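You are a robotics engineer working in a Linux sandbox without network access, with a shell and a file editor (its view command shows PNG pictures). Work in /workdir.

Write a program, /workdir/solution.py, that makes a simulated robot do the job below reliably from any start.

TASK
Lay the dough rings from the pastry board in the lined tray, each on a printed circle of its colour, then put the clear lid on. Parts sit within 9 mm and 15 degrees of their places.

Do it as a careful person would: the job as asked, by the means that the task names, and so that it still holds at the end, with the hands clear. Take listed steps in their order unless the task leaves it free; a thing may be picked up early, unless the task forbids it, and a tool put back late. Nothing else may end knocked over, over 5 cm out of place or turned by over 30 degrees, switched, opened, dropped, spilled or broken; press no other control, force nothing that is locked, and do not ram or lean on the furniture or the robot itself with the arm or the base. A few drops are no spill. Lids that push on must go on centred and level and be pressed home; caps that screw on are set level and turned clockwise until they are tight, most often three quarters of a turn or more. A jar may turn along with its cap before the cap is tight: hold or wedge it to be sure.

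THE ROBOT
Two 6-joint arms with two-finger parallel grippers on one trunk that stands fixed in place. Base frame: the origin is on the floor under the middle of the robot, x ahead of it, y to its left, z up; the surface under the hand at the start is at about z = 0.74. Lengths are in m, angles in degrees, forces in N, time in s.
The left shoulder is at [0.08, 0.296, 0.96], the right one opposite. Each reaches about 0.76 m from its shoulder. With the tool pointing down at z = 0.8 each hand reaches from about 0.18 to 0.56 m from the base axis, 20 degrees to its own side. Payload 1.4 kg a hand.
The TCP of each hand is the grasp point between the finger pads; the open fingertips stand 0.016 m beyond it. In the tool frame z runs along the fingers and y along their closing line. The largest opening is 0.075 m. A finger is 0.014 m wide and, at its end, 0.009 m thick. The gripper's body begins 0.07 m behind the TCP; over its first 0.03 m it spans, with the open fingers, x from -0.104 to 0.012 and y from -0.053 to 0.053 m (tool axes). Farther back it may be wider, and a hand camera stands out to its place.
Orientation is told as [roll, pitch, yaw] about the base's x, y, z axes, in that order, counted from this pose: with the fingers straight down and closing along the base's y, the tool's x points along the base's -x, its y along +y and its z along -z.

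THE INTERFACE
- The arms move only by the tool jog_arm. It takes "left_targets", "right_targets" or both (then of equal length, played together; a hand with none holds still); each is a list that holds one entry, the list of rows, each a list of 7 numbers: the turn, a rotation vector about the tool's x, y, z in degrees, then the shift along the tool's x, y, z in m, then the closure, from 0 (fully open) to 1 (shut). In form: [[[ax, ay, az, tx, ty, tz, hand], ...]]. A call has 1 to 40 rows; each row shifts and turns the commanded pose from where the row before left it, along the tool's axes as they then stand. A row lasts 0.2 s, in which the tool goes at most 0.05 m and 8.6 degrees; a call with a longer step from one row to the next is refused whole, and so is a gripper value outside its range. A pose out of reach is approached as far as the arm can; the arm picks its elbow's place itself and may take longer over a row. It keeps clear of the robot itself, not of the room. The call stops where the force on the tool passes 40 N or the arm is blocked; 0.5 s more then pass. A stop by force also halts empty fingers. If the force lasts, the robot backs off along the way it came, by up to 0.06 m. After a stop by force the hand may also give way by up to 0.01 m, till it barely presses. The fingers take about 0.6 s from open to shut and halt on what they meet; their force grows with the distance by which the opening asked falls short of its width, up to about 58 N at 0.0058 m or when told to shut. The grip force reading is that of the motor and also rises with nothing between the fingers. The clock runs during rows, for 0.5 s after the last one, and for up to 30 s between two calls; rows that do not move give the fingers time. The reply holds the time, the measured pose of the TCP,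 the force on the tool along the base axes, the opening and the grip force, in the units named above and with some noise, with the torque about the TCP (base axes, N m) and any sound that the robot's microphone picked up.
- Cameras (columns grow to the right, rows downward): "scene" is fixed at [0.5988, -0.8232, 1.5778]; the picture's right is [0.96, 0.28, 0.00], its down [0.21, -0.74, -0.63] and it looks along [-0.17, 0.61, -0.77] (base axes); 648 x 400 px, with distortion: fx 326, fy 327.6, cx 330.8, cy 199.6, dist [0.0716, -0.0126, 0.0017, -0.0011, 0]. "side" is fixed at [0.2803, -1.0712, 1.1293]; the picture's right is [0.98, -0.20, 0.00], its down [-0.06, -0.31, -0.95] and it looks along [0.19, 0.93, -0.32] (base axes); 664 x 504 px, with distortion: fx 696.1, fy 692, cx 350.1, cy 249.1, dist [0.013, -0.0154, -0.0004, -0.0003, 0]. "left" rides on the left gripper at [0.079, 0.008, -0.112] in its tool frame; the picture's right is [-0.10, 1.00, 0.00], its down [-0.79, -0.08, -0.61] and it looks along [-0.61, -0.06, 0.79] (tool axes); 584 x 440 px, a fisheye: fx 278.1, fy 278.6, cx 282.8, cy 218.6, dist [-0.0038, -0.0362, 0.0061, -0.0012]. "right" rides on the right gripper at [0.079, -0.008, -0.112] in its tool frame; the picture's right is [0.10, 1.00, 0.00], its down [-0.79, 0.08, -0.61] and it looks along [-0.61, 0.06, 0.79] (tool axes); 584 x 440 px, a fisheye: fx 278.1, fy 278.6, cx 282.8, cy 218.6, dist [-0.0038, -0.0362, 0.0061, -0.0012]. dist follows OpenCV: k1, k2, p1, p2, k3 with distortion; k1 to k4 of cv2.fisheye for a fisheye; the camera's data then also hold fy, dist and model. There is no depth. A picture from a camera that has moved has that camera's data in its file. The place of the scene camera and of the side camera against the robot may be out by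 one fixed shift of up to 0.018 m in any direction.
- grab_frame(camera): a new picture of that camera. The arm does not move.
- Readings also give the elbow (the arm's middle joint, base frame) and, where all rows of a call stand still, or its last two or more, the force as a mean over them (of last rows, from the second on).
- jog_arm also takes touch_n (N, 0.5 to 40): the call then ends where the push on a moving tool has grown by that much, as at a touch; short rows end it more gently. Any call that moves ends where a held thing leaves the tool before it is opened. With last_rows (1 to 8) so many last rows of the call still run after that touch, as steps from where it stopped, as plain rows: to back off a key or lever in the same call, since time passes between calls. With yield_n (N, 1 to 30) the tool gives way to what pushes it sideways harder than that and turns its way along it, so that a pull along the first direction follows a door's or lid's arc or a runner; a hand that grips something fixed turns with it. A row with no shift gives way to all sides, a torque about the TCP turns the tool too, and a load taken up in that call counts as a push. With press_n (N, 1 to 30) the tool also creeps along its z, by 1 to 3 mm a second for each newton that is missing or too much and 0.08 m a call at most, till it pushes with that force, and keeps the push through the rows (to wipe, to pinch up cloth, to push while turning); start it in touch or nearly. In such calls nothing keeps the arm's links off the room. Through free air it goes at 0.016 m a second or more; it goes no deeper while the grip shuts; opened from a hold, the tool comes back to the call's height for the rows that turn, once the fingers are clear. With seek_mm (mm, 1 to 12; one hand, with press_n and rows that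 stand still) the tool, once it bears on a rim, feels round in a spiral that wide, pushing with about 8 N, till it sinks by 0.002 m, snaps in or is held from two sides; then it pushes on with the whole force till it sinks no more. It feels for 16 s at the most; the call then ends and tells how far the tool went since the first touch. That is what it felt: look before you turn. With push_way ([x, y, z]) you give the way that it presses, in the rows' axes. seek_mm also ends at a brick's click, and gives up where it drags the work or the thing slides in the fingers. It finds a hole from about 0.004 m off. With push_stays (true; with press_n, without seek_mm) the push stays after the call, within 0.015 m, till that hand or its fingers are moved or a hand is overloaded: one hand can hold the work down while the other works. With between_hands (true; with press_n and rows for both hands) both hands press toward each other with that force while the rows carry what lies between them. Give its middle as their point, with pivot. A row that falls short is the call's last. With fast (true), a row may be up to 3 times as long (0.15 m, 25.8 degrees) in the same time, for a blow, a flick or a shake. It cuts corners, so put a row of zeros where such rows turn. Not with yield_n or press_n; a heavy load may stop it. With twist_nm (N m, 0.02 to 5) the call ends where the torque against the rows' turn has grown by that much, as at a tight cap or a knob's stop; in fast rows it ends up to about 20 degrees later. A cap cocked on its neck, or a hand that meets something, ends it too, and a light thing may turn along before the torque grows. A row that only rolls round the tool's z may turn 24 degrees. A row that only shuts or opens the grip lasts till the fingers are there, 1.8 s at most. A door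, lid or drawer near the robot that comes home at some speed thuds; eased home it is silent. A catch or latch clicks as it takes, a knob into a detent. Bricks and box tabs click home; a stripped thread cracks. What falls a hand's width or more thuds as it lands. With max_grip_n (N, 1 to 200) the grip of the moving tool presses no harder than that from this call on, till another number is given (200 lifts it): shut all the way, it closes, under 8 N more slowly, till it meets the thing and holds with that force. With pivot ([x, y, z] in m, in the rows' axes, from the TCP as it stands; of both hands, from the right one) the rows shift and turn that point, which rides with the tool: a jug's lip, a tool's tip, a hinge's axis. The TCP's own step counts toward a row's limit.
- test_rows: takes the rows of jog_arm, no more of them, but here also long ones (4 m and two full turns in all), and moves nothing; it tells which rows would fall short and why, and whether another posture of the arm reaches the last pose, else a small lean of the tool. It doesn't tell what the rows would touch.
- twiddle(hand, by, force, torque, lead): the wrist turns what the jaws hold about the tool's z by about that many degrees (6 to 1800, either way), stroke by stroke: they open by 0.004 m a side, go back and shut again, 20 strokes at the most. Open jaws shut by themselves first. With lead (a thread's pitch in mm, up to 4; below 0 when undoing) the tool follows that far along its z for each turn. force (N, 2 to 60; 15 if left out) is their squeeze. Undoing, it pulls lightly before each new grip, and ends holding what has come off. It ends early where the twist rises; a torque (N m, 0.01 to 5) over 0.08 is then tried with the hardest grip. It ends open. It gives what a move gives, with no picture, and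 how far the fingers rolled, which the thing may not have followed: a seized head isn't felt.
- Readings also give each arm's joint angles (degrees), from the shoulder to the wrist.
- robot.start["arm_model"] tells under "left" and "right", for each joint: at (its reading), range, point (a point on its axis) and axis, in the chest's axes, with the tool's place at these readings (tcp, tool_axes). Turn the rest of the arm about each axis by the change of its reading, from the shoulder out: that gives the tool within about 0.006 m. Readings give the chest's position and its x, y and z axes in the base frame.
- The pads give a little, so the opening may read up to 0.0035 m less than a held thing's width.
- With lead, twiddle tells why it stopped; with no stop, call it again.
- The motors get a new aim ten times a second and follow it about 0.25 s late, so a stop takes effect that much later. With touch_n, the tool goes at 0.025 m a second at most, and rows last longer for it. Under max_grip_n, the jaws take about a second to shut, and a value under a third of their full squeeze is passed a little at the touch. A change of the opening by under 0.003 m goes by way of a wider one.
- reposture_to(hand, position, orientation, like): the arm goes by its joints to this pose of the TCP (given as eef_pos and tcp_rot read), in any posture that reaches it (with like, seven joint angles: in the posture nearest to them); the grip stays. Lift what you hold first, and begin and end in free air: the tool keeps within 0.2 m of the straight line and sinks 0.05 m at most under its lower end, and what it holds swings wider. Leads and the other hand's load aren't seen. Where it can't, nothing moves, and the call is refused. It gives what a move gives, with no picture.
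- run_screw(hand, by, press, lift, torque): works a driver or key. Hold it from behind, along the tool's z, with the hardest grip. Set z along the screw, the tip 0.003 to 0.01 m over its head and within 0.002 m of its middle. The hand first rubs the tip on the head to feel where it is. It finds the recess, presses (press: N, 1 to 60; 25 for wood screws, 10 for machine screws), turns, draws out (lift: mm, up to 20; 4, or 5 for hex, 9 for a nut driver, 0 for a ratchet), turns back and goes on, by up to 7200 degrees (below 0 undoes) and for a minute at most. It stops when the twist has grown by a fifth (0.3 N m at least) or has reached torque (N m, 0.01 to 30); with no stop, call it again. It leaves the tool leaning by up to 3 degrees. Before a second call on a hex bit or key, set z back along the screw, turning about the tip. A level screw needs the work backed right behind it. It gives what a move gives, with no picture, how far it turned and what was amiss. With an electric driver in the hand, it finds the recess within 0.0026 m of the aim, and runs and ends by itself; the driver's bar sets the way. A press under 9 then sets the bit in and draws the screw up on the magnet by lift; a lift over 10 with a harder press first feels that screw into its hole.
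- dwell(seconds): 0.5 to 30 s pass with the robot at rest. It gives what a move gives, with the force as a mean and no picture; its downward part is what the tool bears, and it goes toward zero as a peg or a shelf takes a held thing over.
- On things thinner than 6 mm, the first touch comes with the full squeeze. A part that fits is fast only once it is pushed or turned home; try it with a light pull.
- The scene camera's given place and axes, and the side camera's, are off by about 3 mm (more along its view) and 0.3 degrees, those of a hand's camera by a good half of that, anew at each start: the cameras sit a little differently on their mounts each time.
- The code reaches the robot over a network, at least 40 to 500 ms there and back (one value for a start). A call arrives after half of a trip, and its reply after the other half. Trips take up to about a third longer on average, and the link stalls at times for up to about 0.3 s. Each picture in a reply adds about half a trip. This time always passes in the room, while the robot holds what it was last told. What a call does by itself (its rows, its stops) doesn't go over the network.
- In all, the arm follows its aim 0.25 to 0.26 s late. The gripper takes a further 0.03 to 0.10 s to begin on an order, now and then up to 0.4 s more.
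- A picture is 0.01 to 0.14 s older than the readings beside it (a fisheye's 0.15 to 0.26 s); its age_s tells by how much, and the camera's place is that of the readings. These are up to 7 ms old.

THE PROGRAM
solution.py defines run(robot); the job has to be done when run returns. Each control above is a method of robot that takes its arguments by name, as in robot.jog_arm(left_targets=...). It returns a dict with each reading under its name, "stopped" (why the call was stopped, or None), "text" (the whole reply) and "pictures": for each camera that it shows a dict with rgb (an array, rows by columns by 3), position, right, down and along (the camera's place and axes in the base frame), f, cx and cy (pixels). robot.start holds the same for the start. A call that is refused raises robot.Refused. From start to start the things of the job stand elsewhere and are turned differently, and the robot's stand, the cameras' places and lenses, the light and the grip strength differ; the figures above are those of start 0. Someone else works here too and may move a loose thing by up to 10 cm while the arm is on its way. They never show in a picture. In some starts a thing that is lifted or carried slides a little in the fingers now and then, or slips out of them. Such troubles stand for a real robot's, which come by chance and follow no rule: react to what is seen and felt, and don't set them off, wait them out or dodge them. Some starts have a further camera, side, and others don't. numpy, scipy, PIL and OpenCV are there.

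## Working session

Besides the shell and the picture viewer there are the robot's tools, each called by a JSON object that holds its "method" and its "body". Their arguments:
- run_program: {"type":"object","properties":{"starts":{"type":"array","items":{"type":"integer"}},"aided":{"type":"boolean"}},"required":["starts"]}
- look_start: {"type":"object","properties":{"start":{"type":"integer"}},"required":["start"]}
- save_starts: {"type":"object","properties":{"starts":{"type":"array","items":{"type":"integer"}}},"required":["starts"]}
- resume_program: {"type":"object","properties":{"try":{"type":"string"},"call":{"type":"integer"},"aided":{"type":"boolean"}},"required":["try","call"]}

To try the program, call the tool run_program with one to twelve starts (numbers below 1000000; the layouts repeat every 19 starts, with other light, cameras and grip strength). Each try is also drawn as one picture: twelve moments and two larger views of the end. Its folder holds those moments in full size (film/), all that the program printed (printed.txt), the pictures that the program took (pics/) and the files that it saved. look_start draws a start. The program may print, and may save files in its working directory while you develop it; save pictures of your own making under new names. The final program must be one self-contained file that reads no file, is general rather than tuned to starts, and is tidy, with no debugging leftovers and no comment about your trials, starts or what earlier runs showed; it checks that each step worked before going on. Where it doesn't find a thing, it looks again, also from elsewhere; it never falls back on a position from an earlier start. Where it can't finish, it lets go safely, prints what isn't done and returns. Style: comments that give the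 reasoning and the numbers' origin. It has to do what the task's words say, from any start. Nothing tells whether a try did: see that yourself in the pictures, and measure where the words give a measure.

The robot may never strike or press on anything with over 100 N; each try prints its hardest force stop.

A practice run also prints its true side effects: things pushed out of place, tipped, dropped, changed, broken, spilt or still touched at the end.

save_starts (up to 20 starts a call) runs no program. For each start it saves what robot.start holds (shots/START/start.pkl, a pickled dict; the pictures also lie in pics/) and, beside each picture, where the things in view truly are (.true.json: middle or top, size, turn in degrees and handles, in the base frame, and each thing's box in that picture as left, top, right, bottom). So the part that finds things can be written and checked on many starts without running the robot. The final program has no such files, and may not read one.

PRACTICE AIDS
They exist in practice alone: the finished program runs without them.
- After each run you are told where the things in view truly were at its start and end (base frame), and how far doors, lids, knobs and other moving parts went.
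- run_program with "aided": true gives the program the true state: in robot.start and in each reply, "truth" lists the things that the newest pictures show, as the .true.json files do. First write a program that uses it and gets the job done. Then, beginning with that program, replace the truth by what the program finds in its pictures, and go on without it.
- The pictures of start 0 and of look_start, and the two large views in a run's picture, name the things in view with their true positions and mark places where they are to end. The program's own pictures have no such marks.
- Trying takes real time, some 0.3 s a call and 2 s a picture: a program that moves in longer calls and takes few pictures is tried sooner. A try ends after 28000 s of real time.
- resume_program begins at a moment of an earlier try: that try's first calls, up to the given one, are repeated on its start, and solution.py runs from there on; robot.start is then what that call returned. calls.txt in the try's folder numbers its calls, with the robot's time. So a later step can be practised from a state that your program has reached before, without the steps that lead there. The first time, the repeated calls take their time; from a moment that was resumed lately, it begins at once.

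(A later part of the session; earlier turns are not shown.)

```bash
cd /workdir && cat src/c_belief.py
```

```text
# ---------------------------------------------------------------- what is known

# An arm's errors, six numbers each: joint offsets; sag per metre of the hand's lever; backlash;
# a wobble that changes as the joints move; the arm's seat and the camera's seat (shift, turn).
OFFSET, SAG, BACKLASH, WOBBLE, SEAT, MOUNT = (slice(6 * k, 6 * k + 6) for k in range(6))
WOBBLE_SIZE = np.array([0.06, 0.08, 0.08, 0.1, 0.1, 0.1]) * DEG
ERROR_MEAN = np.r_[np.zeros(6), np.array([0, 1.8, 0, 2, 2, 0]) * DEG,
                   np.array([-0.14, -0.06, -0.03, -0.06, -0.11, -0.1]) * DEG, np.zeros(18)]
ERROR_SIZE = np.r_[np.full(6, 2.5 * DEG), np.array([0, 1.5, 1.5, 3, 3, 0]) * DEG, np.full(6, 0.05 * DEG), WOBBLE_SIZE,
                   0.012, 0.012, 0.008, np.full(3, 0.8 * DEG), np.full(3, 0.001), np.full(3, 0.2 * DEG)]
TRAY = slice(72, 77)   # x, y, yaw and the circles' two pitches follow both arms' errors in the filter's state


class Ring:
    """A ring that has been seen; its place is kept by the Belief."""

    def __init__(self, colour):
        self.colour = colour
        self.failures = 0     # tries with it that went wrong
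        self.layings = 0      # times that it was set down on a circle
        self.tried = []       # closing lines of the jaws in tries with it since the last that worked

    def grudge(self, rotations):
        """A cost for holding the hand within 30 degrees of a way that has just failed."""
        return sum(3 * ramp(rotations[..., :3, 1] @ line, np.cos(30 * DEG), 1) for line in self.tried)


class Belief:
    """An extended Kalman filter over the arms' errors, the tray's pose and the rings' places."""

    def __init__(self):
        self.state = np.r_[ERROR_MEAN, ERROR_MEAN, 0, 0, 0, CELL_PITCH]
        self.spread = np.diag(np.r_[ERROR_SIZE, ERROR_SIZE, 0, 0, 0, 0.0003, 0.0003] ** 2)
        self.rings = []
        self.cell_colours = None   # None while the tray's place is unknown
        self.row_orders = list(itertools.permutations(range(3)))   # the orders that the rows' colours may have
        self.sightings = []        # circles and rings seen while the tray is sought
        self.tray_hint = None      # where circles were last seen
        self.lost_at = None        # where a ring last went missing
        self.board = None
        self.outermost = COLUMN[1]   # how far to the left rings have lain
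        x, y = np.meshgrid(np.arange(0.16, 0.9, 0.004), np.arange(-0.6, 0.7, 0.004))
        self.table_grid = np.stack([x, y, np.full_like(x, BOARD_Z)], -1)
        self.wood = np.zeros(x.shape)

    # -- arms

    @staticmethod
    def part(side):
        return slice(0, 36) if side > 0 else slice(36, 72)

    def joint_errors(self, side, q, last_way):
        """True less read joint angles, and the hand's lever about each joint."""
        errors = self.state[self.part(side)]
        tool, points, axes = forward(side, q)
        lever = -np.cross(axes, carry(tool, (-0.04, 0, -0.09)) - points)[:, 2]
        return errors[OFFSET] + errors[SAG] * lever + errors[BACKLASH] * last_way + errors[WOBBLE], lever

    def seat(self, side):
        column = pose(np.eye(3), column_of(side))
        return column @ small_pose(self.state[self.part(side)][SEAT]) @ np.linalg.inv(column)

    def tool(self, side, q, last_way):
        """Where the tool truly is at the readings q."""
        return self.seat(side) @ forward(side, q + self.joint_errors(side, q, last_way)[0])[0]

    def readings_for(self, side, tool):
        """The joint readings, backlash aside, at which the tool is truly at this pose (or these like poses)."""
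        true = inverse(side, np.linalg.inv(self.seat(side)) @ tool)
        q = np.median(true.reshape(-1, 6), 0) - self.state[self.part(side)][OFFSET]
        return true - self.joint_errors(side, q, 0)[0]

    def mount(self, arm):
        return arm.mount @ small_pose(self.state[self.part(arm.side)][MOUNT])

    def camera(self, arm):
        return self.tool(arm.side, arm.q, arm.last_way) @ self.mount(arm)

    def camera_motions(self, arm):
        """How the camera turns and shifts (about the base's origin) with each of the arm's errors."""
        errors, lever = self.joint_errors(arm.side, arm.q, arm.last_way)
        _, points, axes = forward(arm.side, arm.q + errors)
        seat, camera = self.seat(arm.side), self.camera(arm)
        axes = axes @ seat[:3, :3].T
        joints = np.c_[axes, np.cross(carry(seat, points), axes)]

        def free(own_axes, about):
            return np.r_[np.c_[np.zeros((3, 3)), own_axes], np.c_[own_axes, np.cross(about, own_axes)]]

        return np.r_[joints, joints * lever[:, None], joints * arm.last_way[:, None], joints,
                     free(np.eye(3), column_of(arm.side)), free(camera[:3, :3].T, camera[:3, 3])]

    def arm_moved(self, side, travel):
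        """The wobble forgets its value over some 8 degrees of a joint's travel."""
        index = np.arange(len(self.state))[self.part(side)][WOBBLE]
        keep = np.exp(-(travel + 0.1 * DEG) / (8 * DEG))
        self.state[index] *= keep
        self.spread[index] *= keep[:, None]
        self.spread[:, index] *= keep
        self.spread[index, index] += (1 - keep**2) * WOBBLE_SIZE**2

    # -- things

    def slot(self, ring):
        return TRAY.stop + 3 * self.rings.index(ring) + np.arange(3)

    def place(self, ring):
        return self.state[self.slot(ring)]

    def loosen(self, index, by):
        self.spread[index, index] += np.square(by)

    def add(self, ring, place, doubt):
        self.rings.append(ring)
        self.state = np.r_[self.state, place]
        self.spread = np.pad(self.spread, (0, 3))
        self.loosen(self.slot(ring), doubt)
        self.outermost = max(self.outermost, place[1])

    def forget(self, ring):
        keep = np.delete(np.arange(len(self.state)), self.slot(ring))
        self.state, self.spread = self.state[keep], self.spread[np.ix_(keep, keep)]
        self.rings.remove(ring)

    def tray_may_have_moved(self, by):
        """The light tray slides when a finger meets its wall, and takes the rings in it along."""
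        if self.cell_colours is None:
            return
        motions = np.zeros((len(self.state), 3))
        motions[TRAY][:3] = np.eye(3)
        for ring in self.rings:
            if box_distance(place := self.place(ring), self.tray_box()) < 0:
                motions[self.slot(ring)] = np.c_[np.eye(3)[:, :2], np.cross(UP, place - self.cells().mean(0))]
        motions *= by, by, by / 0.25
        self.spread = self.spread + motions @ motions.T

    def hand_was_at(self, point):
        """Fingers may have nudged what lies near them."""
        for ring in self.rings:
            if np.linalg.norm(self.place(ring) - point) < 0.095:
                self.loosen(self.slot(ring), (0.0015, 0.0015, 0.0002))
        if box_distance(point, self.tray_box()) < 0.04:
            self.tray_may_have_moved(0.001)

    def cells(self):
        x, y, yaw, *pitch = self.state[TRAY]
        return carry(pose(turn(2, yaw), (x, y, TRAY_FLOOR_Z)), np.c_[CELLS * pitch, np.zeros(len(CELLS))])

    def tray_box(self):
        return self.state[TRAY][:2], self.state[TRAY][2], TRAY_HALF

    def level_at(self, point):
        """Height of what a ring at this place lies on, and whether it is well clear of any step."""
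        if self.cell_colours is not None and (inside := -box_distance(point, self.tray_box())) > 0:
            return TRAY_FLOOR_Z, inside > TRAY_WALL + 0.02
        inside = -box_distance(point, self.board) if self.board else -1
        return (BOARD_Z if inside > 0 else TABLE_Z), not -0.03 < inside < 0.01

    def correct(self, rows, misses, noise):
        """The Kalman update for misses = rows @ (truth - state) + noise; gives the step and the new spread."""
        cross = self.spread @ rows.T
        gain = np.linalg.solve(rows @ cross + np.diag(noise**2), cross.T).T
        spread = self.spread - gain @ cross.T
        return gain @ misses, (spread + spread.T) / 2

    def rest_rings(self):
        """Rings on the table and on the board lie at known heights, which ties down the plane."""
        for ring in self.rings:
            place, z = self.place(ring), self.slot(ring)[2]
            level, flat = self.level_at(place)
            miss = level + TUBE_HEIGHT - place[2]
            if flat and level != TRAY_FLOOR_Z and abs(miss) < 0.002 + 2 * np.sqrt(self.spread[z, z]):
                step, self.spread = self.correct(np.eye(len(self.state))[[z]], np.array([miss]), np.array([0.0007]))
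                self.state += step

    # -- pictures

    def predict(self, arm, view, marks):
        """Pixels of the marks (rings, or numbers of cells), their slopes against the state, and their noise."""
        view.camera = self.camera(arm)
        cells, motions = self.cells(), self.camera_motions(arm)
        points = np.array([self.place(m) if isinstance(m, Ring) else cells[m] for m in marks])
        pixels = view.project(points)
        slopes = np.swapaxes(view.project(points[:, None] + 1e-6 * np.eye(3)) - pixels[:, None], 1, 2) / 1e-6
        rows = np.zeros((len(marks), 2, len(self.state)))
        plan = turn(2, self.state[TRAY][2])[:, :2]
        for row, mark, point, slope in zip(rows, marks, points, slopes):
            row[:, self.part(arm.side)] = -slope @ (np.cross(motions[:, :3], point) + motions[:, 3:]).T
            if isinstance(mark, Ring):
                row[:, self.slot(mark)] = slope
            else:
                row[:, TRAY] = slope @ np.c_[np.eye(3)[:, :2], np.cross(UP, point - cells.mean(0)), plan * CELLS[mark]]
        # A fit is good to a third of a pixel, plus a little for the shape: dough is less true than print.
        shape = np.array([0.0005 if isinstance(m, Ring) else 0.0002 for m in marks])
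        noise = np.hypot(0.35, shape * view.focal[0] / np.linalg.norm(points - view.eye, axis=1))
        return pixels, rows.reshape(2 * len(marks), -1), np.repeat(noise, 2)

    def match(self, arm, view, marks, allowed, pixels):
        """Pair marks with found pixels.  The errors of one picture go together, so each likely first pair
        is tried, and the others are added one by one given those before.  Gives {mark's index: pixel's index}."""
        if not allowed.any():
            return {}
        expected, rows, noise = self.predict(arm, view, marks)
        count = np.arange(len(marks))

        def odds(mean, spread, open_pairs):
            blocks = spread.reshape(len(marks), 2, len(marks), 2)[count, :, count] + 1e-9 * np.eye(2)
            miss = pixels - mean.reshape(-1, 1, 2)
            far = np.einsum("mpi,mij,mpj->mp", miss, np.linalg.inv(blocks), miss)
            # Against a stray find, of which there is about one in a picture of 10^5 px.
            log_odds = np.log(1e5 / (2 * np.pi)) - 0.5 * (far + np.log(np.abs(np.linalg.det(blocks)))[:, None])
            return np.where(open_pairs & (far < 20), log_odds, -np.inf)

        start = expected.ravel(), rows @ self.spread @ rows.T + np.diag(noise**2), allowed
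        first = odds(*start)
        best, tried = (0, {}), set()
        for pair in zip(*np.unravel_index(np.argsort(-first, axis=None)[:60], first.shape)):
            if pair in tried:
                continue
            (mean, spread, open_pairs), table, total, pairs = start, first, 0, {}
            while table[pair] > 0:
                total, pairs[pair[0]] = total + table[pair], pair[1]
                own = slice(2 * pair[0], 2 * pair[0] + 2)
                gain = spread[:, own] @ np.linalg.inv(spread[own, own])
                mean, spread = mean + gain @ (pixels[pair[1]] - mean[own]), spread - gain @ spread[own]
                open_pairs = open_pairs.copy()
                open_pairs[pair[0]] = open_pairs[:, pair[1]] = False
                table = odds(mean, spread, open_pairs)
                pair = np.unravel_index(table.argmax(), table.shape)
            tried.update(pairs.items())
            best = max(best, (total, pairs), key=lambda entry: entry[0])
        return best[1]

    def surprise(self, arm, view, marks, pixels):
        """The squared Mahalanobis distance of the found pixels from the expected ones."""
        if not marks:
            return 0
        expected, rows, noise = self.predict(arm, view, marks)
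        miss = (pixels - expected).ravel()
        return miss @ np.linalg.solve(rows @ self.spread @ rows.T + np.diag(noise**2), miss)

    def absorb(self, arm, view, marks, pixels):
        """An iterated update, since the first errors of some degrees are too large for one linear step."""
        if not marks:
            return
        before = self.state.copy()
        for _ in range(3):
            expected, rows, noise = self.predict(arm, view, marks)
            step, spread = self.correct(rows, (np.array(pixels) - expected).ravel() + rows @ (self.state - before), noise)
            self.state = before + step
        self.spread = spread
        view.camera = self.camera(arm)

    def find_tray(self, view, circles, rings):
        """Lay the grid of 5 by 3 cells over the circles (and the rings on them) seen in the last four pictures.
        It counts only if no grid fits nearly as well that is off by a cell or has other colours in its rows."""
        rings = [f for f in rings if not self.board or box_distance(view.on_level(f[1], BOARD_Z), self.board) > 0]
        # Each as (place in plan, colour, weight, age); a ring weighs little, as it may lie off its circle.
        new = [(view.on_level(f[1], TRAY_FLOOR_Z + lift)[:2] @ (1, 1j), f[0], weight, 0)
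               for finds, lift, weight in ((circles, 0, 1), (rings, TUBE_HEIGHT, 0.2)) for f in finds]
        self.sightings = new + [(*old[:3], old[3] + 1) for old in self.sightings
                                if old[3] < 3 and all(abs(old[0] - sighting[0]) > 0.035 for sighting in new)]
        if len(new) < 5:
            return False
        points, colours, weights, _ = map(np.array, zip(*self.sightings))
        grid = (CELLS * CELL_PITCH) @ (1, 1j)
        turned = np.exp(1j * (self.state[TRAY][2] + np.arange(-90, 90, 2) * DEG))[:, None, None] * (grid - grid[:, None])
        guesses = (points[:len(new), None, None, None] + turned).reshape(-1, 3, 5)
        in_row = np.array([ramp(np.abs(guesses - point).min(2), 0.026, 0.004) for point in points])
        scores = np.array([in_row[np.arange(len(points)), :, np.argsort(order)[colours]].sum(0) for order in self.row_orders])
        order, best = np.unravel_index(scores.argmax(), scores.shape)
        score = scores[order, best]
        scores[order, np.abs(guesses - guesses[best]).max((1, 2)) < 0.04] = 0
        if score < max(6, scores.max() + 1.2):
            return False
        self.row_orders, self.sightings = [self.row_orders[order]], []
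        self.cell_colours = np.repeat(self.row_orders[0], 5)
        cell, find = np.nonzero(np.abs(guesses[best].reshape(-1, 1) - points) < 0.015)
        rows = np.c_[np.ones(len(cell)), grid[cell]] * weights[find, None]
        (middle, way), *_ = np.linalg.lstsq(rows, (points * weights)[find], rcond=None)
        self.state[TRAY][:3] = middle.real, middle.imag, np.angle(way)
        self.loosen(TRAY.start + np.arange(3), (0.01, 0.01, 0.05))
        return True

    def expect_worse(self, arm):
        """Now and then a joint gives more than the model says, or the tray has had a push."""
        self.loosen(np.arange(len(self.state))[self.part(arm.side)][WOBBLE], 3 * WOBBLE_SIZE)
        self.tray_may_have_moved(0.003)

    def see(self, arm, view):
        """Take in one picture: the arm's errors, the tray, rings that are new, moved or gone, and the board."""
        rings = view.rings([(ring.colour, self.place(ring)) for ring in self.rings])
        circles = view.circles(rings)
        finds, seen_from = rings + circles, view.camera
        pixels = view.project(np.reshape([f[1] for f in finds], (-1, 3)))
        fresh = self.cell_colours is None and self.find_tray(view, circles, rings)
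        marks = list(self.rings) + ([] if self.cell_colours is None else list(range(len(CELLS))))
        kinds = [m.colour if isinstance(m, Ring) else 3 + self.cell_colours[m] for m in marks]
        allowed = np.equal.outer(kinds, [f[0] + 3 * (k >= len(rings)) for k, f in enumerate(finds)])
        usual = self.spread.copy()
        self.expect_worse(arm)
        pairs = self.match(arm, view, marks, allowed, pixels)
        paired, paired_pixels = [marks[m] for m in pairs], pixels[list(pairs.values())]
        self.spread = usual
        if self.surprise(arm, view, paired, paired_pixels) > 20 + 3 * len(pairs):
            self.expect_worse(arm)
        if fresh:   # its place came from this very picture, so it says nothing about the arm
            self.loosen(TRAY.start + np.arange(3), (0.1, 0.1, 0.3))
        self.absorb(arm, view, paired, paired_pixels)

        shift = view.camera @ np.linalg.inv(seen_from)
        strays = [(k, f[0], carry(shift, f[1]), f[2]) for k, f in enumerate(finds) if k not in pairs.values()]
        stray_circles = [view.on_level(point, TRAY_FLOOR_Z) for k, _, point, _ in strays if k >= len(rings)]
        unseen = {ring: self.place(ring) for k, ring in enumerate(self.rings) if k not in pairs}
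        self.sort_out_rings(arm, view, list(unseen), [(*s[1:], pixels[s[0]]) for s in strays if s[0] < len(rings)])
        if self.cell_colours is not None:
            # Circles where there should be none, or several laid rings gone at once: the tray has been moved.
            stray_circles = [c for c in stray_circles if np.linalg.norm(self.cells() - c, axis=1).min() > 0.007]
            gone = [p for ring, p in unseen.items() if box_distance(p, self.tray_box()) < 0
                    and (ring not in self.rings or np.linalg.norm(self.place(ring) - p) > 0.007)]
            if len(stray_circles) >= 2 or len(gone) >= 3:
                self.cell_colours, self.tray_hint = None, self.cells().mean(0)
        if len(stray_circles) >= 5:
            self.tray_hint = np.median(stray_circles, 0)
        self.map_board(view)

    def in_tray_wall(self, view, place):
        """Whether the line of sight to a place ends on the tray's wall, whose steel mirrors the rings."""
        if self.cell_colours is None:
            return False
        at_ring, at_rim = (box_distance(point, self.tray_box()) for point in (place, view.on_level(place, TRAY_TOP_Z)))
        return at_ring > -TRAY_WALL and min(at_ring, at_rim) < 0.003

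    def sort_out_rings(self, arm, view, unseen, strays):
        """Enter rings that were found where none was expected, and drop those that are plainly gone."""
        new, pixels = [], []
        for colour, point, share, pixel in strays:
            place = view.on_level(point, BOARD_Z + 0.004)
            place = view.on_level(point, self.level_at(place)[0] + TUBE_HEIGHT)
            if share < 0.55 or view.slant(place) > 62 * DEG or self.in_tray_wall(view, place):
                continue
            near = [ring for ring in self.rings if ring.colour == colour and np.linalg.norm(self.place(ring) - place) < 0.03]
            if any(ring not in unseen for ring in near):
                continue
            ring = near[0] if near else Ring(colour)
            if near:
                self.forget(ring)
                unseen.remove(ring)
            # Two rings can't overlap on one level, so one that does lies on top of the other.
            on_top = any(np.linalg.norm(self.place(other) - place) < 2 * RING_RADIUS - 0.012
                         for other in self.rings if other not in unseen)
            if on_top:
                place = view.on_level(point, place[2] + 1.5 * TUBE_HEIGHT)
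            self.add(ring, place, (0.1, 0.1, 0.003 if self.level_at(place)[1] and self.board and not on_top else 0.007))
            new.append(ring)
            pixels.append(pixel)
        self.absorb(arm, view, new, pixels)
        for ring in unseen:
            crowded = any(np.linalg.norm(self.place(ring) - self.place(other)) < 0.03 and other.colour == ring.colour
                          for other in self.rings if other is not ring and other not in unseen)
            if crowded or view.lacks_ring(ring.colour, self.place(ring)) and view.slant(self.place(ring)) < 55 * DEG:
                self.lost_at = self.place(ring)
                self.forget(ring)

    def map_board(self, view):
        """Keep a plan of where wood shows, newer pictures counting more, and box its largest patch."""
        bare = view.clear * (cv2.dilate(np.max(view.dough, 0), np.ones((5, 5))) < 0.5)
        weight = 0.5 * view.sample(bare, self.table_grid) * (view.slant(self.table_grid) < 55 * DEG)
        self.wood += weight * (view.sample(view.wood, self.table_grid) - self.wood)
        patch = cv2.morphologyEx((self.wood > 0.45).astype(np.uint8), cv2.MORPH_OPEN, np.ones((3, 3)))
        _, labels, stats, _ = cv2.connectedComponentsWithStats(patch)
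        areas = stats[1:, cv2.CC_STAT_AREA]
        if len(areas) and areas.max() > 1000:   # 13 cm square, in cells of 4 mm
            middle, sides, angle = cv2.minAreaRect(self.table_grid[labels == areas.argmax() + 1][:, :2].astype(np.float32))
            self.board = np.array(middle), angle * DEG, np.array(sides) / 2
```

```bash
cd /workdir && cat src/d_arm.py
```

```text
# ---------------------------------------------------------------- arms

# By how much the command must lead each joint, in degrees: a constant, a part by the way it turns (its
# friction), and both again per metre of the hand's lever beyond the usual.  These are starting values.
LEAD = np.array([[0, -0.1, -0.1, 0.05, 0, 0], [0.3, 1.3, 0.85, 0.6, 0.55, 0.57], [0] * 6, [0, 2, 0, 3, 0, 0]]).T * DEG
LEAD_DOUBT = np.array([0.15, 0.12, 1.0, 1.0]) * DEG
USUAL_LEVER = np.array([0, 0.35, 0.25, 0.05, 0, 0])
STICKING = np.array([0.1, 0.18, 0.2, 0.18, 0.14, 0.14]) * DEG   # scatter of where a joint comes to rest
GIVE = np.array([0, 1.0, 1.0, 6.5, 6.5, 0]) * DEG   # how far a joint yields to a load's N m
LID_WEIGHT = 3.3  # N, by the force reading
GENTLE_GRIP = 8   # N: a ring weighs about 0.2 N, and dough is soft
LID_GRIP = 40     # N: enough to keep the wide lid from swinging about the jaws


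class Setback(Exception):
    """A step did not work out; the job goes on from a new look."""


def camera_pose(picture):
    axes = np.stack([picture["right"], picture["down"], picture["along"]], 1)
    return pose(Rotation.from_matrix(axes).as_matrix(), picture["position"])


class Arm:
    """Moves one arm to true poses, and looks through its camera."""

    def __init__(self, robot, hand, belief):
        self.robot, self.hand, self.belief = robot, hand, belief
        self.side = 1 if hand == "right" else -1
        self.command = self.read_pose(robot.start)   # rows are steps from the commanded pose, so it is tracked
        self.command_known = False
        self.q, self.last_way = inverse(self.side, self.command), np.zeros(6)
        self.opening, self.closure, self.load = robot.start[hand + "_opening"], 0.0, 0.0
        picture = robot.start["pictures"].get(hand) or self.picture()
        self.mount = np.linalg.inv(self.command) @ camera_pose(picture)
        self.greys = [grey_of(picture["rgb"])]
        self.lead, self.lead_spread = LEAD.copy(), np.tile(np.diag(LEAD_DOUBT**2), (6, 1, 1))

    @property
    def tool(self):
        return self.belief.tool(self.side, self.q, self.last_way)

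    def read_pose(self, reply):
        turned = Rotation.from_euler("xyz", reply[self.hand + "_tcp_rot"], degrees=True).as_matrix()
        return pose(turned @ heading(0, 0), reply[self.hand + "_eef_pos"])

    def note(self, q):
        """Take new joint readings; a joint that moved has its backlash on the side of its command."""
        travel = np.abs(q - self.q)
        pull = np.clip((inverse(self.side, self.command) + self.droop(q) - q) / (0.1 * DEG), -1, 1)
        self.last_way = np.where(travel > 0.15 * DEG, pull, self.last_way)
        self.belief.arm_moved(self.side, travel)
        self.q = q

    def read(self, reply):
        self.opening = reply[self.hand + "_opening"]
        joints = np.delete(reply[self.hand + "_joint angles"], 2) * DEG
        self.note(joints_near(self.side, self.read_pose(reply), joints))

    def fix_command(self):
        """After a stop the command is only roughly known; a move by the joints to that pose makes it exact."""
        if self.command_known:
            return
        angles = Rotation.from_matrix(self.command[:3, :3] @ heading(0, 0)).as_euler("xyz", degrees=True)
        try:
            self.read(self.robot.reposture_to(hand=self.hand, position=self.command[:3, 3].tolist(), orientation=angles.tolist()))
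            self.command_known = True
        except self.robot.Refused:
            pass   # too near something; it is tried again before the next journey

    def picture(self):
        return self.robot.grab_frame(camera=self.hand)["pictures"][self.hand]

    def view(self):
        """A new picture, without the parts that the gripper covers."""
        for tries_left in (3, 2, 1, 0):   # a picture is older than its pose, so the arm has to be at rest
            picture = self.picture()
            rotation, shift = difference(forward(self.side, self.q)[0] @ self.mount, camera_pose(picture))
            if not tries_left or np.linalg.norm(shift) < 0.0035 and np.linalg.norm(rotation) < 0.4 * DEG:
                break
            self.read(self.robot.dwell(seconds=0.5))
        camera = self.belief.camera(self)
        if camera[2, 3] > TABLE_Z + 0.25:   # from lower down, board or paper would fill the view
            self.greys.append(grey_of(picture["rgb"]))
        view = View(picture, np.median(self.greys, 0), camera)
        for part in (*finger_points(self.opening), BODY_POINTS):
            view.hide(carry(self.tool, part))
        return view

    def send(self, rows, **options):
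        try:
            reply = self.robot.jog_arm(**{self.hand + "_targets": [rows]}, **options)
            trouble = reply["stopped"] or next((key for key in reply if "out of reach" in key), None)
        except self.robot.Refused as refusal:
            reply, trouble = self.robot.dwell(seconds=0.5), refusal
        self.read(reply)
        if trouble:
            self.command, self.command_known = self.read_pose(reply), False
            raise Setback(f"the {self.hand} arm stopped: {trouble}")

    def set_opening(self, opening):
        self.closure = float(np.clip(1 - opening / FULL_OPENING, 0, 1))

    def grip(self, opening, force=GENTLE_GRIP):
        self.set_opening(opening)
        self.send([[0.0] * 6 + [self.closure]] * 2, max_grip_n=force)

    def lead_terms(self, q, way):
        lever = self.belief.joint_errors(self.side, q, 0)[1] - USUAL_LEVER
        return np.stack([np.ones(6), way, lever, way * lever], 1)

    def droop(self, q):
        """How far the load pulls each joint from its command."""
        tool, points, axes = forward(self.side, q)
        return -self.load * GIVE * np.cross(axes, tool[:3, 3] - points)[:, 2]

    def learn_lead(self, way, moved):
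        """Refine each moved joint's lead from where it came to rest (recursive least squares)."""
        lag, terms = inverse(self.side, self.command) + self.droop(self.q) - self.q, self.lead_terms(self.q, way)
        if self.q[2] < STRAIGHT_ELBOW + 25 * DEG:   # there the command's share of each joint is uncertain
            moved = moved & (1, 0, 0, 0, 1, 1)
        for j in np.flatnonzero(moved):
            self.lead_spread[j] += np.diag((0.1 * LEAD_DOUBT) ** 2)
            cross = self.lead_spread[j] @ terms[j]
            gain = cross / (terms[j] @ cross + STICKING[j] ** 2)
            self.lead[j] += gain * np.clip(lag[j] - self.lead[j] @ terms[j], -3 * STICKING[j], 3 * STICKING[j])
            self.lead_spread[j] -= np.outer(gain, cross)

    def follow(self, path, free=True):
        """Lead the joints along a path of readings (backlash aside).

        Friction holds a joint until its command is up to 1.5 degrees ahead, a centimetre or two at the
        hand.  So each command leads by that much, changing sides a row before its joint turns back;
        the command of a joint that is to stay sits in the middle, where it can't creep.
        """
        backlash = self.belief.state[self.belief.part(self.side)][BACKLASH]
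        stations, ways, way = [self.q + backlash * self.last_way], [], np.zeros(6)
        for q in path:
            step = q - stations[-1]
            moving = (step * way > 0) | (np.abs(step) > 0.08 * DEG)
            way = np.where(moving, np.sign(step), way)
            stations.append(np.where(moving, q, stations[-1]))
            ways.append(way)
        rows, commands, last = [], [self.command], inverse(self.side, self.command)
        for q, ahead in zip(stations, ways + [way]):
            lead = (self.lead * self.lead_terms(q, ahead)).sum(1) - backlash * np.where(ahead, ahead, self.last_way)
            q = np.clip(q + lead - self.droop(q), JOINT_LOW, JOINT_HIGH)
            rotation, shift = difference(commands[-1], forward(self.side, q)[0])
            # A row may go 0.05 m and 8.6 degrees.
            count = 1 + int(max(np.linalg.norm(shift) / 0.044, np.linalg.norm(rotation) / (7.5 * DEG)))
            for k in range(1, count + 1):
                commands.append(forward(self.side, last + (q - last) * k / count)[0])
                rotation, shift = difference(*commands[-2:])
                rows.append([*map(float, rotation / DEG), *map(float, shift), self.closure])
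            last = q
        rows.append([0.0] * 6 + [self.closure])   # lets the arm come to rest before it is read
        for first in range(0, len(rows), 40):
            self.command = commands[min(first + 40, len(commands) - 1)]
            self.send(rows[first:first + 40])
        if free and self.command_known:
            self.learn_lead(way, (stations[-1] - stations[max(len(stations) - 5, 0)]) * way > 0.3 * DEG)

    def go(self, *goals, stride=0.028, free=True):
        """Go through true tool poses, easing in and out of each; stride is the mean length of a row."""
        path, here = [], self.tool
        for goal in goals:
            rotation, shift = difference(here, goal)
            count = 2 + int(max(np.linalg.norm(shift) / stride, np.linalg.norm(rotation) / (4.5 * DEG)))
            for share in (1 - np.cos(np.linspace(0, np.pi, count + 1)[1:])) / 2:
                path.append(self.belief.readings_for(self.side, between(self.side, here, goal, share)))
            here = goal
        self.follow(path, free)

    def trim(self, goal, points=(GRASP,), across=0.0015, height=0.003):
        """Bring points of the tool to where `goal` has them.  Every joint that moves stops a little off,
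        so only those are moved that gain more than they risk: mostly the wrist's."""
        points, weights = np.array(points), np.array([1, 1, across / height])
        for tries_made in range(4):
            at = carry(self.tool, points)
            miss = (carry(goal, points) - at) * weights
            worst = max(np.linalg.norm(miss[:, :2], axis=1).max(), np.abs(miss[:, 2]).max())
            if not across < worst < 0.015:   # friction leaves no such miss: something is in the way
                return
            _, pivots, axes = forward(self.side, self.q)
            slopes = (np.cross(axes[:, None], at - pivots[:, None]) * weights).reshape(6, -1).T
            choices = []
            for used in itertools.product((0, 1), repeat=6):
                part = slopes * used
                stay = len(points) * (0.0004 / DEG) ** 2   # a degree of turning counts like 0.4 mm of miss
                step = np.linalg.solve(part.T @ part + stay * np.eye(6), part.T @ miss.ravel())
                left = np.square(miss.ravel() - part @ step).sum() + stay * step @ step + np.square(part * STICKING).sum()
                choices.append((left, used, step))
            _, used, step = min(choices, key=lambda choice: choice[0])
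            if not any(used):
                return
            start = self.q + self.belief.state[self.belief.part(self.side)][BACKLASH] * self.last_way
            # A joint that needs a third try is more likely held by something than by its friction.
            self.follow([start + 0.7 * step, start + step], free=tries_made < 2)
```

```bash
cd /workdir && cat src/e_planner.py
```

```text
# ---------------------------------------------------------------- choosing grasps

# Beyond 46 degrees of tilt the camera would meet the table; yaws count from the arm's own direction.
TILTS = np.r_[-30:31:6, 34:47:3] * DEG
YAWS = np.arange(-72, 73, 6) * DEG
CARRY_Z = TRAY_TOP_Z + 0.04   # a carried ring clears the tray's rim by 3 cm
# With the elbow straighter than this, its friction (some 2 N m) reads as a force near the 40 N stop.
LEAST_ELBOW = STRAIGHT_ELBOW + 19 * DEG
NO_WAY = 1e3


class Grasps:
    """Every tilt and yaw with which one arm could hold a ring at one place, and what speaks against each."""

    def __init__(self, belief, arm, point, but=None):
        reach = point - column_of(arm.side)
        yaws = np.arctan2(reach[1], reach[0]) + YAWS
        self.rotations = heading(yaws, TILTS[:, None])
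        tools = aim(point, self.rotations)
        self.cost = reach_cost(belief, arm, tools)
        self.cost += ((TILTS[:, None] - 12 * DEG) / (25 * DEG)) ** 2 + (YAWS / (60 * DEG)) ** 2
        self.cost += but.grudge(self.rotations) if but else 0
        self.room = np.zeros(self.cost.shape)
        if (able := self.cost < NO_WAY).any():
            self.room[able], crowding = room_for_hand(belief, arm, tools[able], 2 * RING_RADIUS + 0.008, point[2], but)
            self.cost[able] += crowding
        self.by_tilt = self.cost.min(1)

    def best(self, tilt_costs):
        """The best grasp given a further cost for each tilt: its cost, tool axes and opening."""
        cost = self.cost + tilt_costs[:, None]
        index = np.unravel_index(cost.argmin(), cost.shape)
        # The room beside each finger is shared between its inner and its outer face.
        gap = np.clip((self.room[index] + 0.004) / 2, 0.003, 0.011)
        return cost[index], self.rotations[index], 2 * (RING_RADIUS + gap)


def tilt_change_cost(tilts, held_at):
    """A ring set down at another tilt than it was taken with lands on its edge; a few degrees do no harm."""
    change = np.abs(tilts - held_at)
    return np.where(change < 10 * DEG, (change / (4 * DEG)) ** 2, NO_WAY)


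def reach_cost(belief, arm, tools):
    """The joints need room for the command's lead, down there and above, and the elbow has to stay bent."""
    low, high = (belief.readings_for(arm.side, raised(tools, by)) for by in (-0.003, 0.06))
    margin = np.minimum(np.minimum(low, high) - JOINT_LOW, JOINT_HIGH - np.maximum(low, high)).min(-1)
    elbow = np.minimum(low, high)[..., 2]
    cost = 2 * ramp(margin, 8 * DEG, 0) ** 2 + 5 * ramp(elbow, LEAST_ELBOW + 16 * DEG, LEAST_ELBOW) ** 2
    cost += 3 * ramp(low[..., 0], 50 * DEG, 65 * DEG) ** 2   # across the trunk
    return np.where((margin > 1.5 * DEG) & (elbow > LEAST_ELBOW) & (low[..., 0] < 65 * DEG), cost, NO_WAY)


def way_to_draw(belief, arm, ring):
    """How an arm can draw a ring nearer that lies too far out for a grasp.
    Gives (cost, first pose, last pose, opening, the point of the tool that draws) or None.

    Rolled to one side, the camera is no longer under the hand, so the hand can lie flatter and reaches
    7 cm farther.  The lower fingertip rests in the ring's hole, 10 mm over its middle, and the hand
    straightens up as it comes in.  Wider jaws lift the gripper's body, over the tray's rim if need be.
    """
    place, column = belief.place(ring), column_of(arm.side)
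    tilts, yaws = np.arange(40, 75, 2) * DEG, np.arange(-35, 36, 5)[:, None] * DEG

    def cost_of(tools, opening):
        cost = reach_cost(belief, arm, tools) + ring.grudge(tools)
        if (able := cost < NO_WAY).any():
            cost[able] += room_for_hand(belief, arm, tools[able], opening, place[2], ring)[1]
        return cost + ramp(tools[..., 2, 2], -0.6, -0.3) ** 2   # the flatter the finger, the less it hooks

    def hand_at(point, roll, opening):
        tip = FINGERTIP - (0, np.sign(roll) * opening / 2, 0)
        tools = aim(point + 0.01 * UP, heading(np.arctan2(*(point - column)[1::-1]) + yaws, tilts, roll), tip)
        costs = cost_of(tools, opening) + (yaws / (30 * DEG)) ** 2
        return costs.min(), tools.reshape(-1, 4, 4)[costs.argmin()], roll, opening, tip

    starts = [hand_at(place, roll * DEG, opening) for roll in (-90, -55, 55, 90) for opening in (0.02, 0.05)]
    starts, ways = sorted((start for start in starts if start[0] < NO_WAY), key=lambda start: start[0])[:2], []
    for angle, length in itertools.product(np.arange(-75, 76, 15) * DEG, (0.03, 0.05, 0.07, 0.1, 0.13, 0.17)) if starts else []:
        inward = turn(2, angle) @ unit((column - place) * (1, 1, 0))
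        end = place + length * inward
        if room_at(belief, np.linspace(place, end, 8)[2:] - 0.004 * UP, place[2], ring).min() < RING_RADIUS + 0.006:
            continue
        # A stroke that leaves it still too far out counts by how far, as another can follow.
        after = min(Grasps(belief, arm, end, ring).cost.min(), 12 + 100 * max(np.linalg.norm((end - column)[:2]) - 0.64, 0))
        for _, first, roll, opening, tip in starts:
            last = hand_at(end + 0.008 * inward, roll, opening)[1]   # the ring trails by its hole's radius
            along = np.array([between(arm.side, first, last, share) for share in np.linspace(0, 1, 5)])
            ways.append((cost_of(along, opening).max() + after + 15 * length + 3 * angle**2, first, last, opening, tip))
    return min((way for way in ways if way[0] < NO_WAY), key=lambda way: way[0], default=None)


def room_at(belief, points, waist, but=None):
    """About how far each point is from the things that stand higher than a ring lying with its middle at `waist`."""
    z, room = points[..., 2], np.full(points.shape[:-1], 0.05)
    middle = points.reshape(-1, 3).mean(0)
    for ring in belief.rings:
        place = belief.place(ring)
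        if ring is not but and place[2] > waist - 0.013 and np.linalg.norm(place - middle) < 0.25:
            beside = np.linalg.norm(points[..., :2] - place[:2], axis=-1) - RING_RADIUS
            room = np.minimum(room, np.maximum(beside, z - place[2] - TUBE_HEIGHT))
    if belief.board and waist < BOARD_Z + 0.002:
        room = np.minimum(room, np.maximum(box_distance(points, belief.board), z - BOARD_Z))
    if belief.cell_colours is not None:
        outside = box_distance(points, belief.tray_box())
        off_slope = 0.5 * (z - TRAY_FLOOR_Z) - 0.87 * (outside + TRAY_WALL)   # its walls rise at 60 degrees
        room = np.minimum(room, np.max([outside, z - TRAY_TOP_Z, off_slope], 0))
    return room


def room_for_hand(belief, arm, tools, opening, waist, but=None):
    """The fingers' room at each tool pose, and a cost for all parts of the hand that come near something."""
    fingers = carry(tools, finger_points(opening).reshape(-1, 3))
    bulk = carry(tools, np.r_[BODY_POINTS, arm.mount[:3, 3] + CAMERA_CUBE])
    finger_room = room_at(belief, fingers, waist, but).min(-1)
    bulk_room = np.minimum(room_at(belief, bulk, waist, but), bulk[..., 2] - waist + TUBE_HEIGHT).min(-1)
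    hand = np.concatenate([fingers, bulk], -2)
    # The robot's own deck ends at x = 0.15 and z = 0.85, and the arms stand on it in columns 7 cm in radius.
    own_room = np.minimum(np.maximum(hand[..., 0] - 0.15, hand[..., 2] - 0.83),
                          np.linalg.norm(np.abs(hand[..., :2]) - COLUMN[:2], axis=-1) - 0.07).min(-1)
    # A wall may stand a hand's width beyond the outermost ring; the cameras can't tell how near.
    wall_room = belief.outermost + 0.08 - hand[..., 1].max(-1)
    cost = (np.maximum(0.008 - finger_room, 0) / 0.0035) ** 2 + (np.maximum(0.018 - bulk_room, 0) / 0.006) ** 2
    cost += (np.maximum(0.035 - own_room, 0) / 0.008) ** 2 + (np.maximum(0.02 - wall_room, 0) / 0.01) ** 2
    return finger_room, np.where((bulk_room > 0.001) & (own_room > 0.012), cost, NO_WAY)
```

```bash
cd /workdir && sed -n 1,300p src/f_job.py
```

```text
# ---------------------------------------------------------------- the job

# Survey stations as (azimuth toward the robot's middle, radius, hand's yaw from radial, tilt), in degrees
# and m.  The yaws differ so that the wrist's errors show.  The left hand keeps inside its own shoulder.
SURVEY = {"right": [(25, 0.27, -10, -5), (5, 0.36, 15, 3), (15, 0.46, -25, 12), (45, 0.44, -15, 12), (55, 0.36, 15, 0)],
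          "left": [(45, 0.38, 10, 3), (50, 0.27, -10, -6), (10, 0.24, 25, -8), (8, 0.36, 30, 3), (10, 0.5, 15, 18),
                   (28, 0.52, -15, 20)]}
SURVEY_Z = 0.93
FALLS = 0.003, 0.006, 0.009, 0.012   # heights from which a ring may be let go
RELAY_COST = 4   # what setting a ring down and taking it anew counts, beside the costs of the grasps
MOST_STEPS = 90  # about three times what the job takes when all goes well
MOST_SETBACKS = 8  # in a row


class HeldRing:
    """The ring in a hand: its middle and axis in tool axes, and the tilt at which it lies level."""
    WIDTH = 0.04, 0.056

    def __init__(self, arm, ring, place):
        self.arm, self.ring = arm, ring
        self.middle = carry(np.linalg.inv(arm.tool), place) * (1, 0, 1)   # the jaws centre it
        self.axis = arm.tool[2, :3].copy()
        self.tilt = np.arctan2(-self.axis[0], -self.axis[2])

    def find_in(self, view):
        """Find it in the hand anew, as it may have slid, and leave it out of the picture."""
        tool = self.arm.tool
        axis, expected = tool[:3, :3] @ self.axis, carry(tool, self.middle)
        clear, view.clear = view.clear, np.ones_like(view.clear)
        seeds = [expected + tool[:3, :3] @ step for step in ((0, 0, 0), (0, 0, 0.006), (0.006, 0, 0), (-0.006, 0, 0))]
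        fits = [fit for seed in seeds if (fit := view.fit_ring(self.ring.colour, seed, axis)) and fit[1] > 0.45]
        view.clear = clear
        if fits:
            # The picture gives a line of sight; the ring is put on it where a slide, mostly downward, explains it best.
            sight = unit(max(fits, key=lambda fit: fit[1])[0] - view.eye)
            slide = np.diag([1, 1, 2]) ** 2
            weighed = np.linalg.solve(slide, sight)
            seen = view.eye + sight * (weighed @ (expected - view.eye)) / (weighed @ sight)
            self.middle = carry(np.linalg.inv(tool), seen)
        view.hide(view.ring_outline(carry(tool, self.middle), axis)[0])


class HeldLid:
    """The lid in a hand, with its pose in tool axes."""
    WIDTH = 0.013, 0.026

    def __init__(self, arm, lid):
        self.arm, self.in_hand = arm, np.linalg.inv(arm.tool) @ lid

    @property
    def middle(self):
        return self.in_hand[:3, 3]

    def tool_for(self, lid):
        return lid @ np.linalg.inv(self.in_hand)

    def find_in(self, view):
        """Find it in the hand anew: it may slide, or swing about the line along which the jaws close."""
        expected = self.arm.tool @ self.in_hand
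        for step in ((0, 0, 0, 0, 0, 0), (0, 0, 0, 0, 0.12, 0), (0, 0, 0, 0, -0.12, 0), (0, 0, -0.008, 0, 0, 0)):
            seen = view.fit_lid(expected @ small_pose(np.array(step)), (0.005, 0.002, 0.003, 0.03, 0.08, 0.04))
            if seen is not None:
                self.in_hand = np.linalg.inv(self.arm.tool) @ seen
                break
        view.see_through(self.arm.tool @ self.in_hand)


class Job:
    def __init__(self, robot):
        self.belief = Belief()
        self.arms = [Arm(robot, hand, self.belief) for hand in ("right", "left")]
        self.active = None     # the arm that is out over the table
        self.held = None
        self.surveys = 0
        self.inspected = False   # whether the tray has been looked over since a ring was last moved
        self.lid_at = None       # where the lid was last let go
        self.lid_tries = 0
        self.lid_is_on = False

    # -- getting about

    def station(self, arm, azimuth, radius, yaw, tilt, z=SURVEY_Z):
        azimuth, yaw = arm.side * azimuth * DEG, arm.side * yaw * DEG
        while True:   # drawn in until the elbow is well bent
            position = column_of(arm.side) * (1, 1, 0) + radius * turn(2, azimuth)[:, 0] + z * UP
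            tool, radius = pose(heading(azimuth + yaw, tilt * DEG), position), radius - 0.01
            if inverse(arm.side, tool)[2] > STRAIGHT_ELBOW + 28 * DEG:
                return tool

    def rise(self, arm):
        """The poses that lift a hand straight up to carrying height, if it is lower."""
        short = CARRY_Z - carry(arm.tool, GRASP)[2] + arm.opening / 2 * abs(arm.tool[2, 1])   # rolled, one finger hangs lower
        return [raised(arm.tool, short)] if short > 0.012 else []

    def park(self, arm):
        """High and close to its own column, where the other arm can pass."""
        arm.go(*self.rise(arm), self.station(arm, -30 if arm.side > 0 else 0, 0.27, 0, 25, 1.13), stride=0.035)

    def travel(self, arm, goal):
        """Go to a pose over the things; the other arm first gets out of the way."""
        if self.active is not arm:
            self.park(next(other for other in self.arms if other is not arm))
            self.active = arm
        if not arm.command_known:
            arm.go(*self.rise(arm))
            arm.fix_command()
        arm.go(*self.rise(arm), goal)

    def check_grip(self):
        if self.held and self.held.arm.opening < self.held.WIDTH[0]:
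            raise Setback("the load has slipped out of the fingers")

    def look(self, arm):
        self.check_grip()
        view = arm.view()
        if self.held:
            self.held.find_in(view)
        self.belief.see(arm, view)
        return view

    def over(self, point, swing=0):
        """An arm (the nearer, or the one that is busy) and a pose from which it sees a point from above."""
        arm = self.held.arm if self.held else min(self.arms, key=lambda a: np.linalg.norm(point - column_of(a.side)))
        reach = point - column_of(arm.side)
        azimuth = np.clip(arm.side * np.arctan2(reach[1], reach[0]) / DEG + swing, 0 if arm.side < 0 else -40, 60)
        radius = np.clip(np.hypot(*reach[:2]) - 0.04, 0.24, 0.54)
        if isinstance(self.held, HeldLid):   # the lid stays as it hangs, and its own half length from the trunk
            position = column_of(arm.side) + np.clip(radius, 0.38, 0.47) * turn(2, arm.side * azimuth * DEG)[:, 0]
            return arm, pose(arm.tool[:3, :3], (*position[:2], SURVEY_Z))
        return arm, self.station(arm, azimuth, radius, -swing, np.interp(radius, (0.24, 0.4, 0.54), (-8, 2, 20)))

    def look_at(self, point, swing=0):
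        arm, station = self.over(point, swing)
        self.travel(arm, station)
        self.look(arm)

    def survey(self):
        """Look over the whole table; later rounds stand a little differently."""
        shift, self.surveys = self.surveys % 3, self.surveys + 1
        for arm in self.arms:
            for azimuth, radius, yaw, tilt in SURVEY[arm.hand]:
                self.travel(arm, self.station(arm, azimuth + 4 * shift, radius, yaw * (1 - shift), tilt + 2 * shift))
                self.look(arm)
        self.belief.rest_rings()

    def find_tray(self):
        belief = self.belief
        for swing, ahead in ((0, 0), (-10, 0.06), (10, -0.06), (0, 0.12), (-20, 0)):
            if belief.cell_colours is None and belief.tray_hint is not None:
                self.look_at(belief.tray_hint + (ahead, 0, 0), swing)
        if belief.cell_colours is None and not self.held:
            self.survey()
        if belief.cell_colours is None:
            raise Setback("the tray was not found")

    # -- one ring

    def close_in(self, arm, ring, planned, heights):
        """Come down over a ring in steps, looking before each.  `planned` is the tool's pose at the ring's
        place as it is known now; gives that pose at the place where the ring was last seen."""
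        belief = self.belief
        place = belief.place(ring)
        ring.tried.append(planned[:3, 1])
        self.travel(arm, raised(planned, max(CARRY_Z - place[2], 0.04)))
        for height in heights:
            view = self.look(arm)
            # From low down something else may hide it, so after two such tries the belief is trusted.
            if (ring not in belief.rings or np.linalg.norm(belief.place(ring) - place) > 0.01
                    or ring.failures < 2 and view.lacks_ring(ring.colour, belief.place(ring))):
                belief.lost_at = place
                raise Setback("a ring is not where it was")
            goal = pose(planned[:3, :3], planned[:3, 3] + belief.place(ring) - place)
            arm.go(raised(goal, height), stride=0.012)
        return goal

    def pick(self, arm, ring, tilt_costs):
        belief = self.belief
        _, rotation, opening = Grasps(belief, arm, belief.place(ring), ring).best(tilt_costs)
        arm.set_opening(opening)
        goal = self.close_in(arm, ring, aim(belief.place(ring), rotation), (0.025, 0.004))
        arm.trim(raised(goal, 0.003), across=0.002)
        arm.go(raised(arm.tool, goal[2, 3] - arm.tool[2, 3] - 0.001), free=False)
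        place = belief.place(ring)
        belief.hand_was_at(place)
        # With the pads above the ring's top or beside its middle, the jaws would only flick it away.
        if np.linalg.norm(carry(arm.tool, GRASP) - place) > 0.012:
            belief.lost_at = place
            raise Setback("the fingers don't get down beside a ring")
        arm.grip(0)
        if not HeldRing.WIDTH[0] < (width := arm.opening) < HeldRing.WIDTH[1]:
            belief.lost_at = place
            arm.grip(opening)
            raise Setback(f"the jaws closed to {width:.3f} m, not on a ring")
        belief.forget(ring)
        ring.tried.clear()
        self.held = HeldRing(arm, ring, place)

    def lay(self, target):
        """Set the held ring down at target(), which follows the belief as the pictures refine it."""
        held, arm, belief = self.held, self.held.arm, self.belief
        planned = target()
        # The tray's walls slope, so beside them the fingers have more room if they let go a little higher.
        tilt_costs = tilt_change_cost(TILTS, held.tilt)
        ways = [(*Grasps(belief, arm, planned + fall * UP, held.ring).best(tilt_costs), fall) for fall in FALLS]
        _, rotation, opening, fall = min(ways, key=lambda way: way[0] + ((way[3] - FALLS[0]) / 0.004) ** 2)
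        held.ring.tried.append(rotation[:, 1])
        self.travel(arm, raised(aim(planned, rotation, held.middle), CARRY_Z - planned[2]))
        for height in (0.025, fall + 0.001):
            self.look(arm)
            if belief.cell_colours is None or np.linalg.norm(target() - planned) > 0.015 or not self.free_for_ring(target()):
                raise Setback("the place for a ring has moved or is taken")
            goal = aim(target(), rotation, held.middle)
            arm.go(raised(goal, height), stride=0.012)
        arm.trim(raised(goal, fall), [held.middle])
        self.check_grip()
        place = carry(arm.tool, held.middle) * (1, 1, 0) + planned[2] * UP
        arm.grip(opening)
        self.held = None
        held.ring.tried.clear()
        belief.hand_was_at(place)
        belief.add(held.ring, place, (0.003, 0.003, 0.0015))
        arm.go(*self.rise(arm), stride=0.015)
        self.look(arm)

    def carry_ring(self, arm, ring, tilt_costs, cell, place):
        """To a cell's circle, or else to a resting place."""
        if not self.held:
            self.pick(arm, ring, tilt_costs)
        self.lay(lambda: place if cell is None else self.spot_on(cell))
        ring.layings += cell is not None

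    def draw_nearer(self, arm, ring, first, last, opening, tip):
        belief = self.belief
        arm.set_opening(opening)
        goal = self.close_in(arm, ring, first, (0.03, 0.01))
        arm.trim(raised(goal, 0.01), [tip], across=0.003, height=0.006)
        # The outstretched arm gives about a centimetre for a newton, so aiming this low presses lightly.
        arm.go(raised(goal, -0.016), stride=0.01, free=False)
        start = belief.place(ring)
        if carry(arm.tool, tip)[2] > start[2] + TUBE_HEIGHT + 0.012:
            raise Setback("the fingers don't get down to a far ring")
        arm.go(raised(last, -0.016), stride=0.008, free=False)
        # It may have been left behind anywhere on the way.
        stroke = (carry(last, tip) - start) * (1, 1, 0)
        belief.forget(ring)
        belief.add(ring, start + stroke, np.abs(stroke) / 3 + (0.008, 0.008, 0.001))
        for twist in np.array([30, -30, 30, 0]) * DEG * -np.sign(last[2, 1]):
            arm.go(*self.rise(arm), stride=0.015)
            view = self.look(arm)
            if not twist or view.on_ring(view.dough[ring.colour], carry(arm.tool, tip) - TUBE_HEIGHT * UP) < 0.55:
                break
            # It is wedged on the fingertip and has come up with it; twisted against the table, it comes off.
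            twisted = aim(carry(last, tip), last[:3, :3] @ turn(2, twist), tip)
            arm.go(raised(last, -0.005), raised(twisted, -0.005), stride=0.012, free=False)
            last = twisted
        if ring in belief.rings and np.linalg.norm(belief.place(ring) - start) < 0.008:
            raise Setback("a far ring did not come along")
        ring.tried.clear()

    # -- the lid

    def find_lid(self):
        """The lid's pose, on the table, on the tray or leaning between them; it is sought all round."""
        right, left = self.arms
        stations = [self.over(self.lid_at, swing) for swing in (0, -15, 15)] if self.lid_at is not None else []
        stations += [(right, self.station(right, *s)) for s in ((-20, 0.3, 10, 0), (-30, 0.42, 20, 8), (0, 0.36, 0, 3),
                                                                (-45, 0.3, 25, 0), (35, 0.4, -15, 5))]
        for arm, station in stations + [(left, self.station(left, 20, 0.36, 0, 3))]:
            self.travel(arm, station)
            view = arm.view()
            for z in (TABLE_Z + LID_LIP, TRAY_TOP_Z):
                lid = view.spot_lid(z)
                for _ in range(2):   # the second fit mends what a poor first guess left
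                    lid = None if lid is None else view.fit_lid(lid, (0.02, 0.02, 0.02, 0.1, 0.1, 0.1))
                if lid is not None:
                    return self.look_through(arm, view, lid)
        raise Setback("the lid was not found")

    def look_through(self, arm, view, lid):
        """Take in a picture that shows the lid; the lid's pose follows any correction of the camera's."""
        from_camera = np.linalg.inv(view.camera) @ lid
        view.see_through(lid)
        self.belief.see(arm, view)
        return view.camera @ from_camera

    def lid_seat(self, lid):
        """Where the lid belongs, turned whichever way round is nearer to how it lies."""
        middle, yaw, _ = self.belief.tray_box()
        seat = pose(turn(2, yaw), (*middle, TRAY_TOP_Z + 0.0015))
        return seat if seat[:3, 0] @ lid[:3, 0] > 0 else seat @ pose(turn(2, np.pi), 0)

    def lid_sits(self, lid):
        """Its lips leave it 3 to 5 mm of play in the tray; one that rides on the tray's rim lifts that side by 9 mm."""
        corners = np.array([(x, y, 0) for x in (-1, 1) for y in (-1, 1)]) * (*LID_HALF, 0)
        off = carry(lid, corners) - carry(self.lid_seat(lid), corners)
        return np.linalg.norm(off.mean(0)[:2]) < 0.007 and np.abs(off[:, :2]).max() < 0.012 and np.abs(off[:, 2]).max() < 0.006

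    def take_lid(self, lid):
        # The grasp, in the lid's axes: the jaws close across the handle, at a tilt that reaches both places.
```

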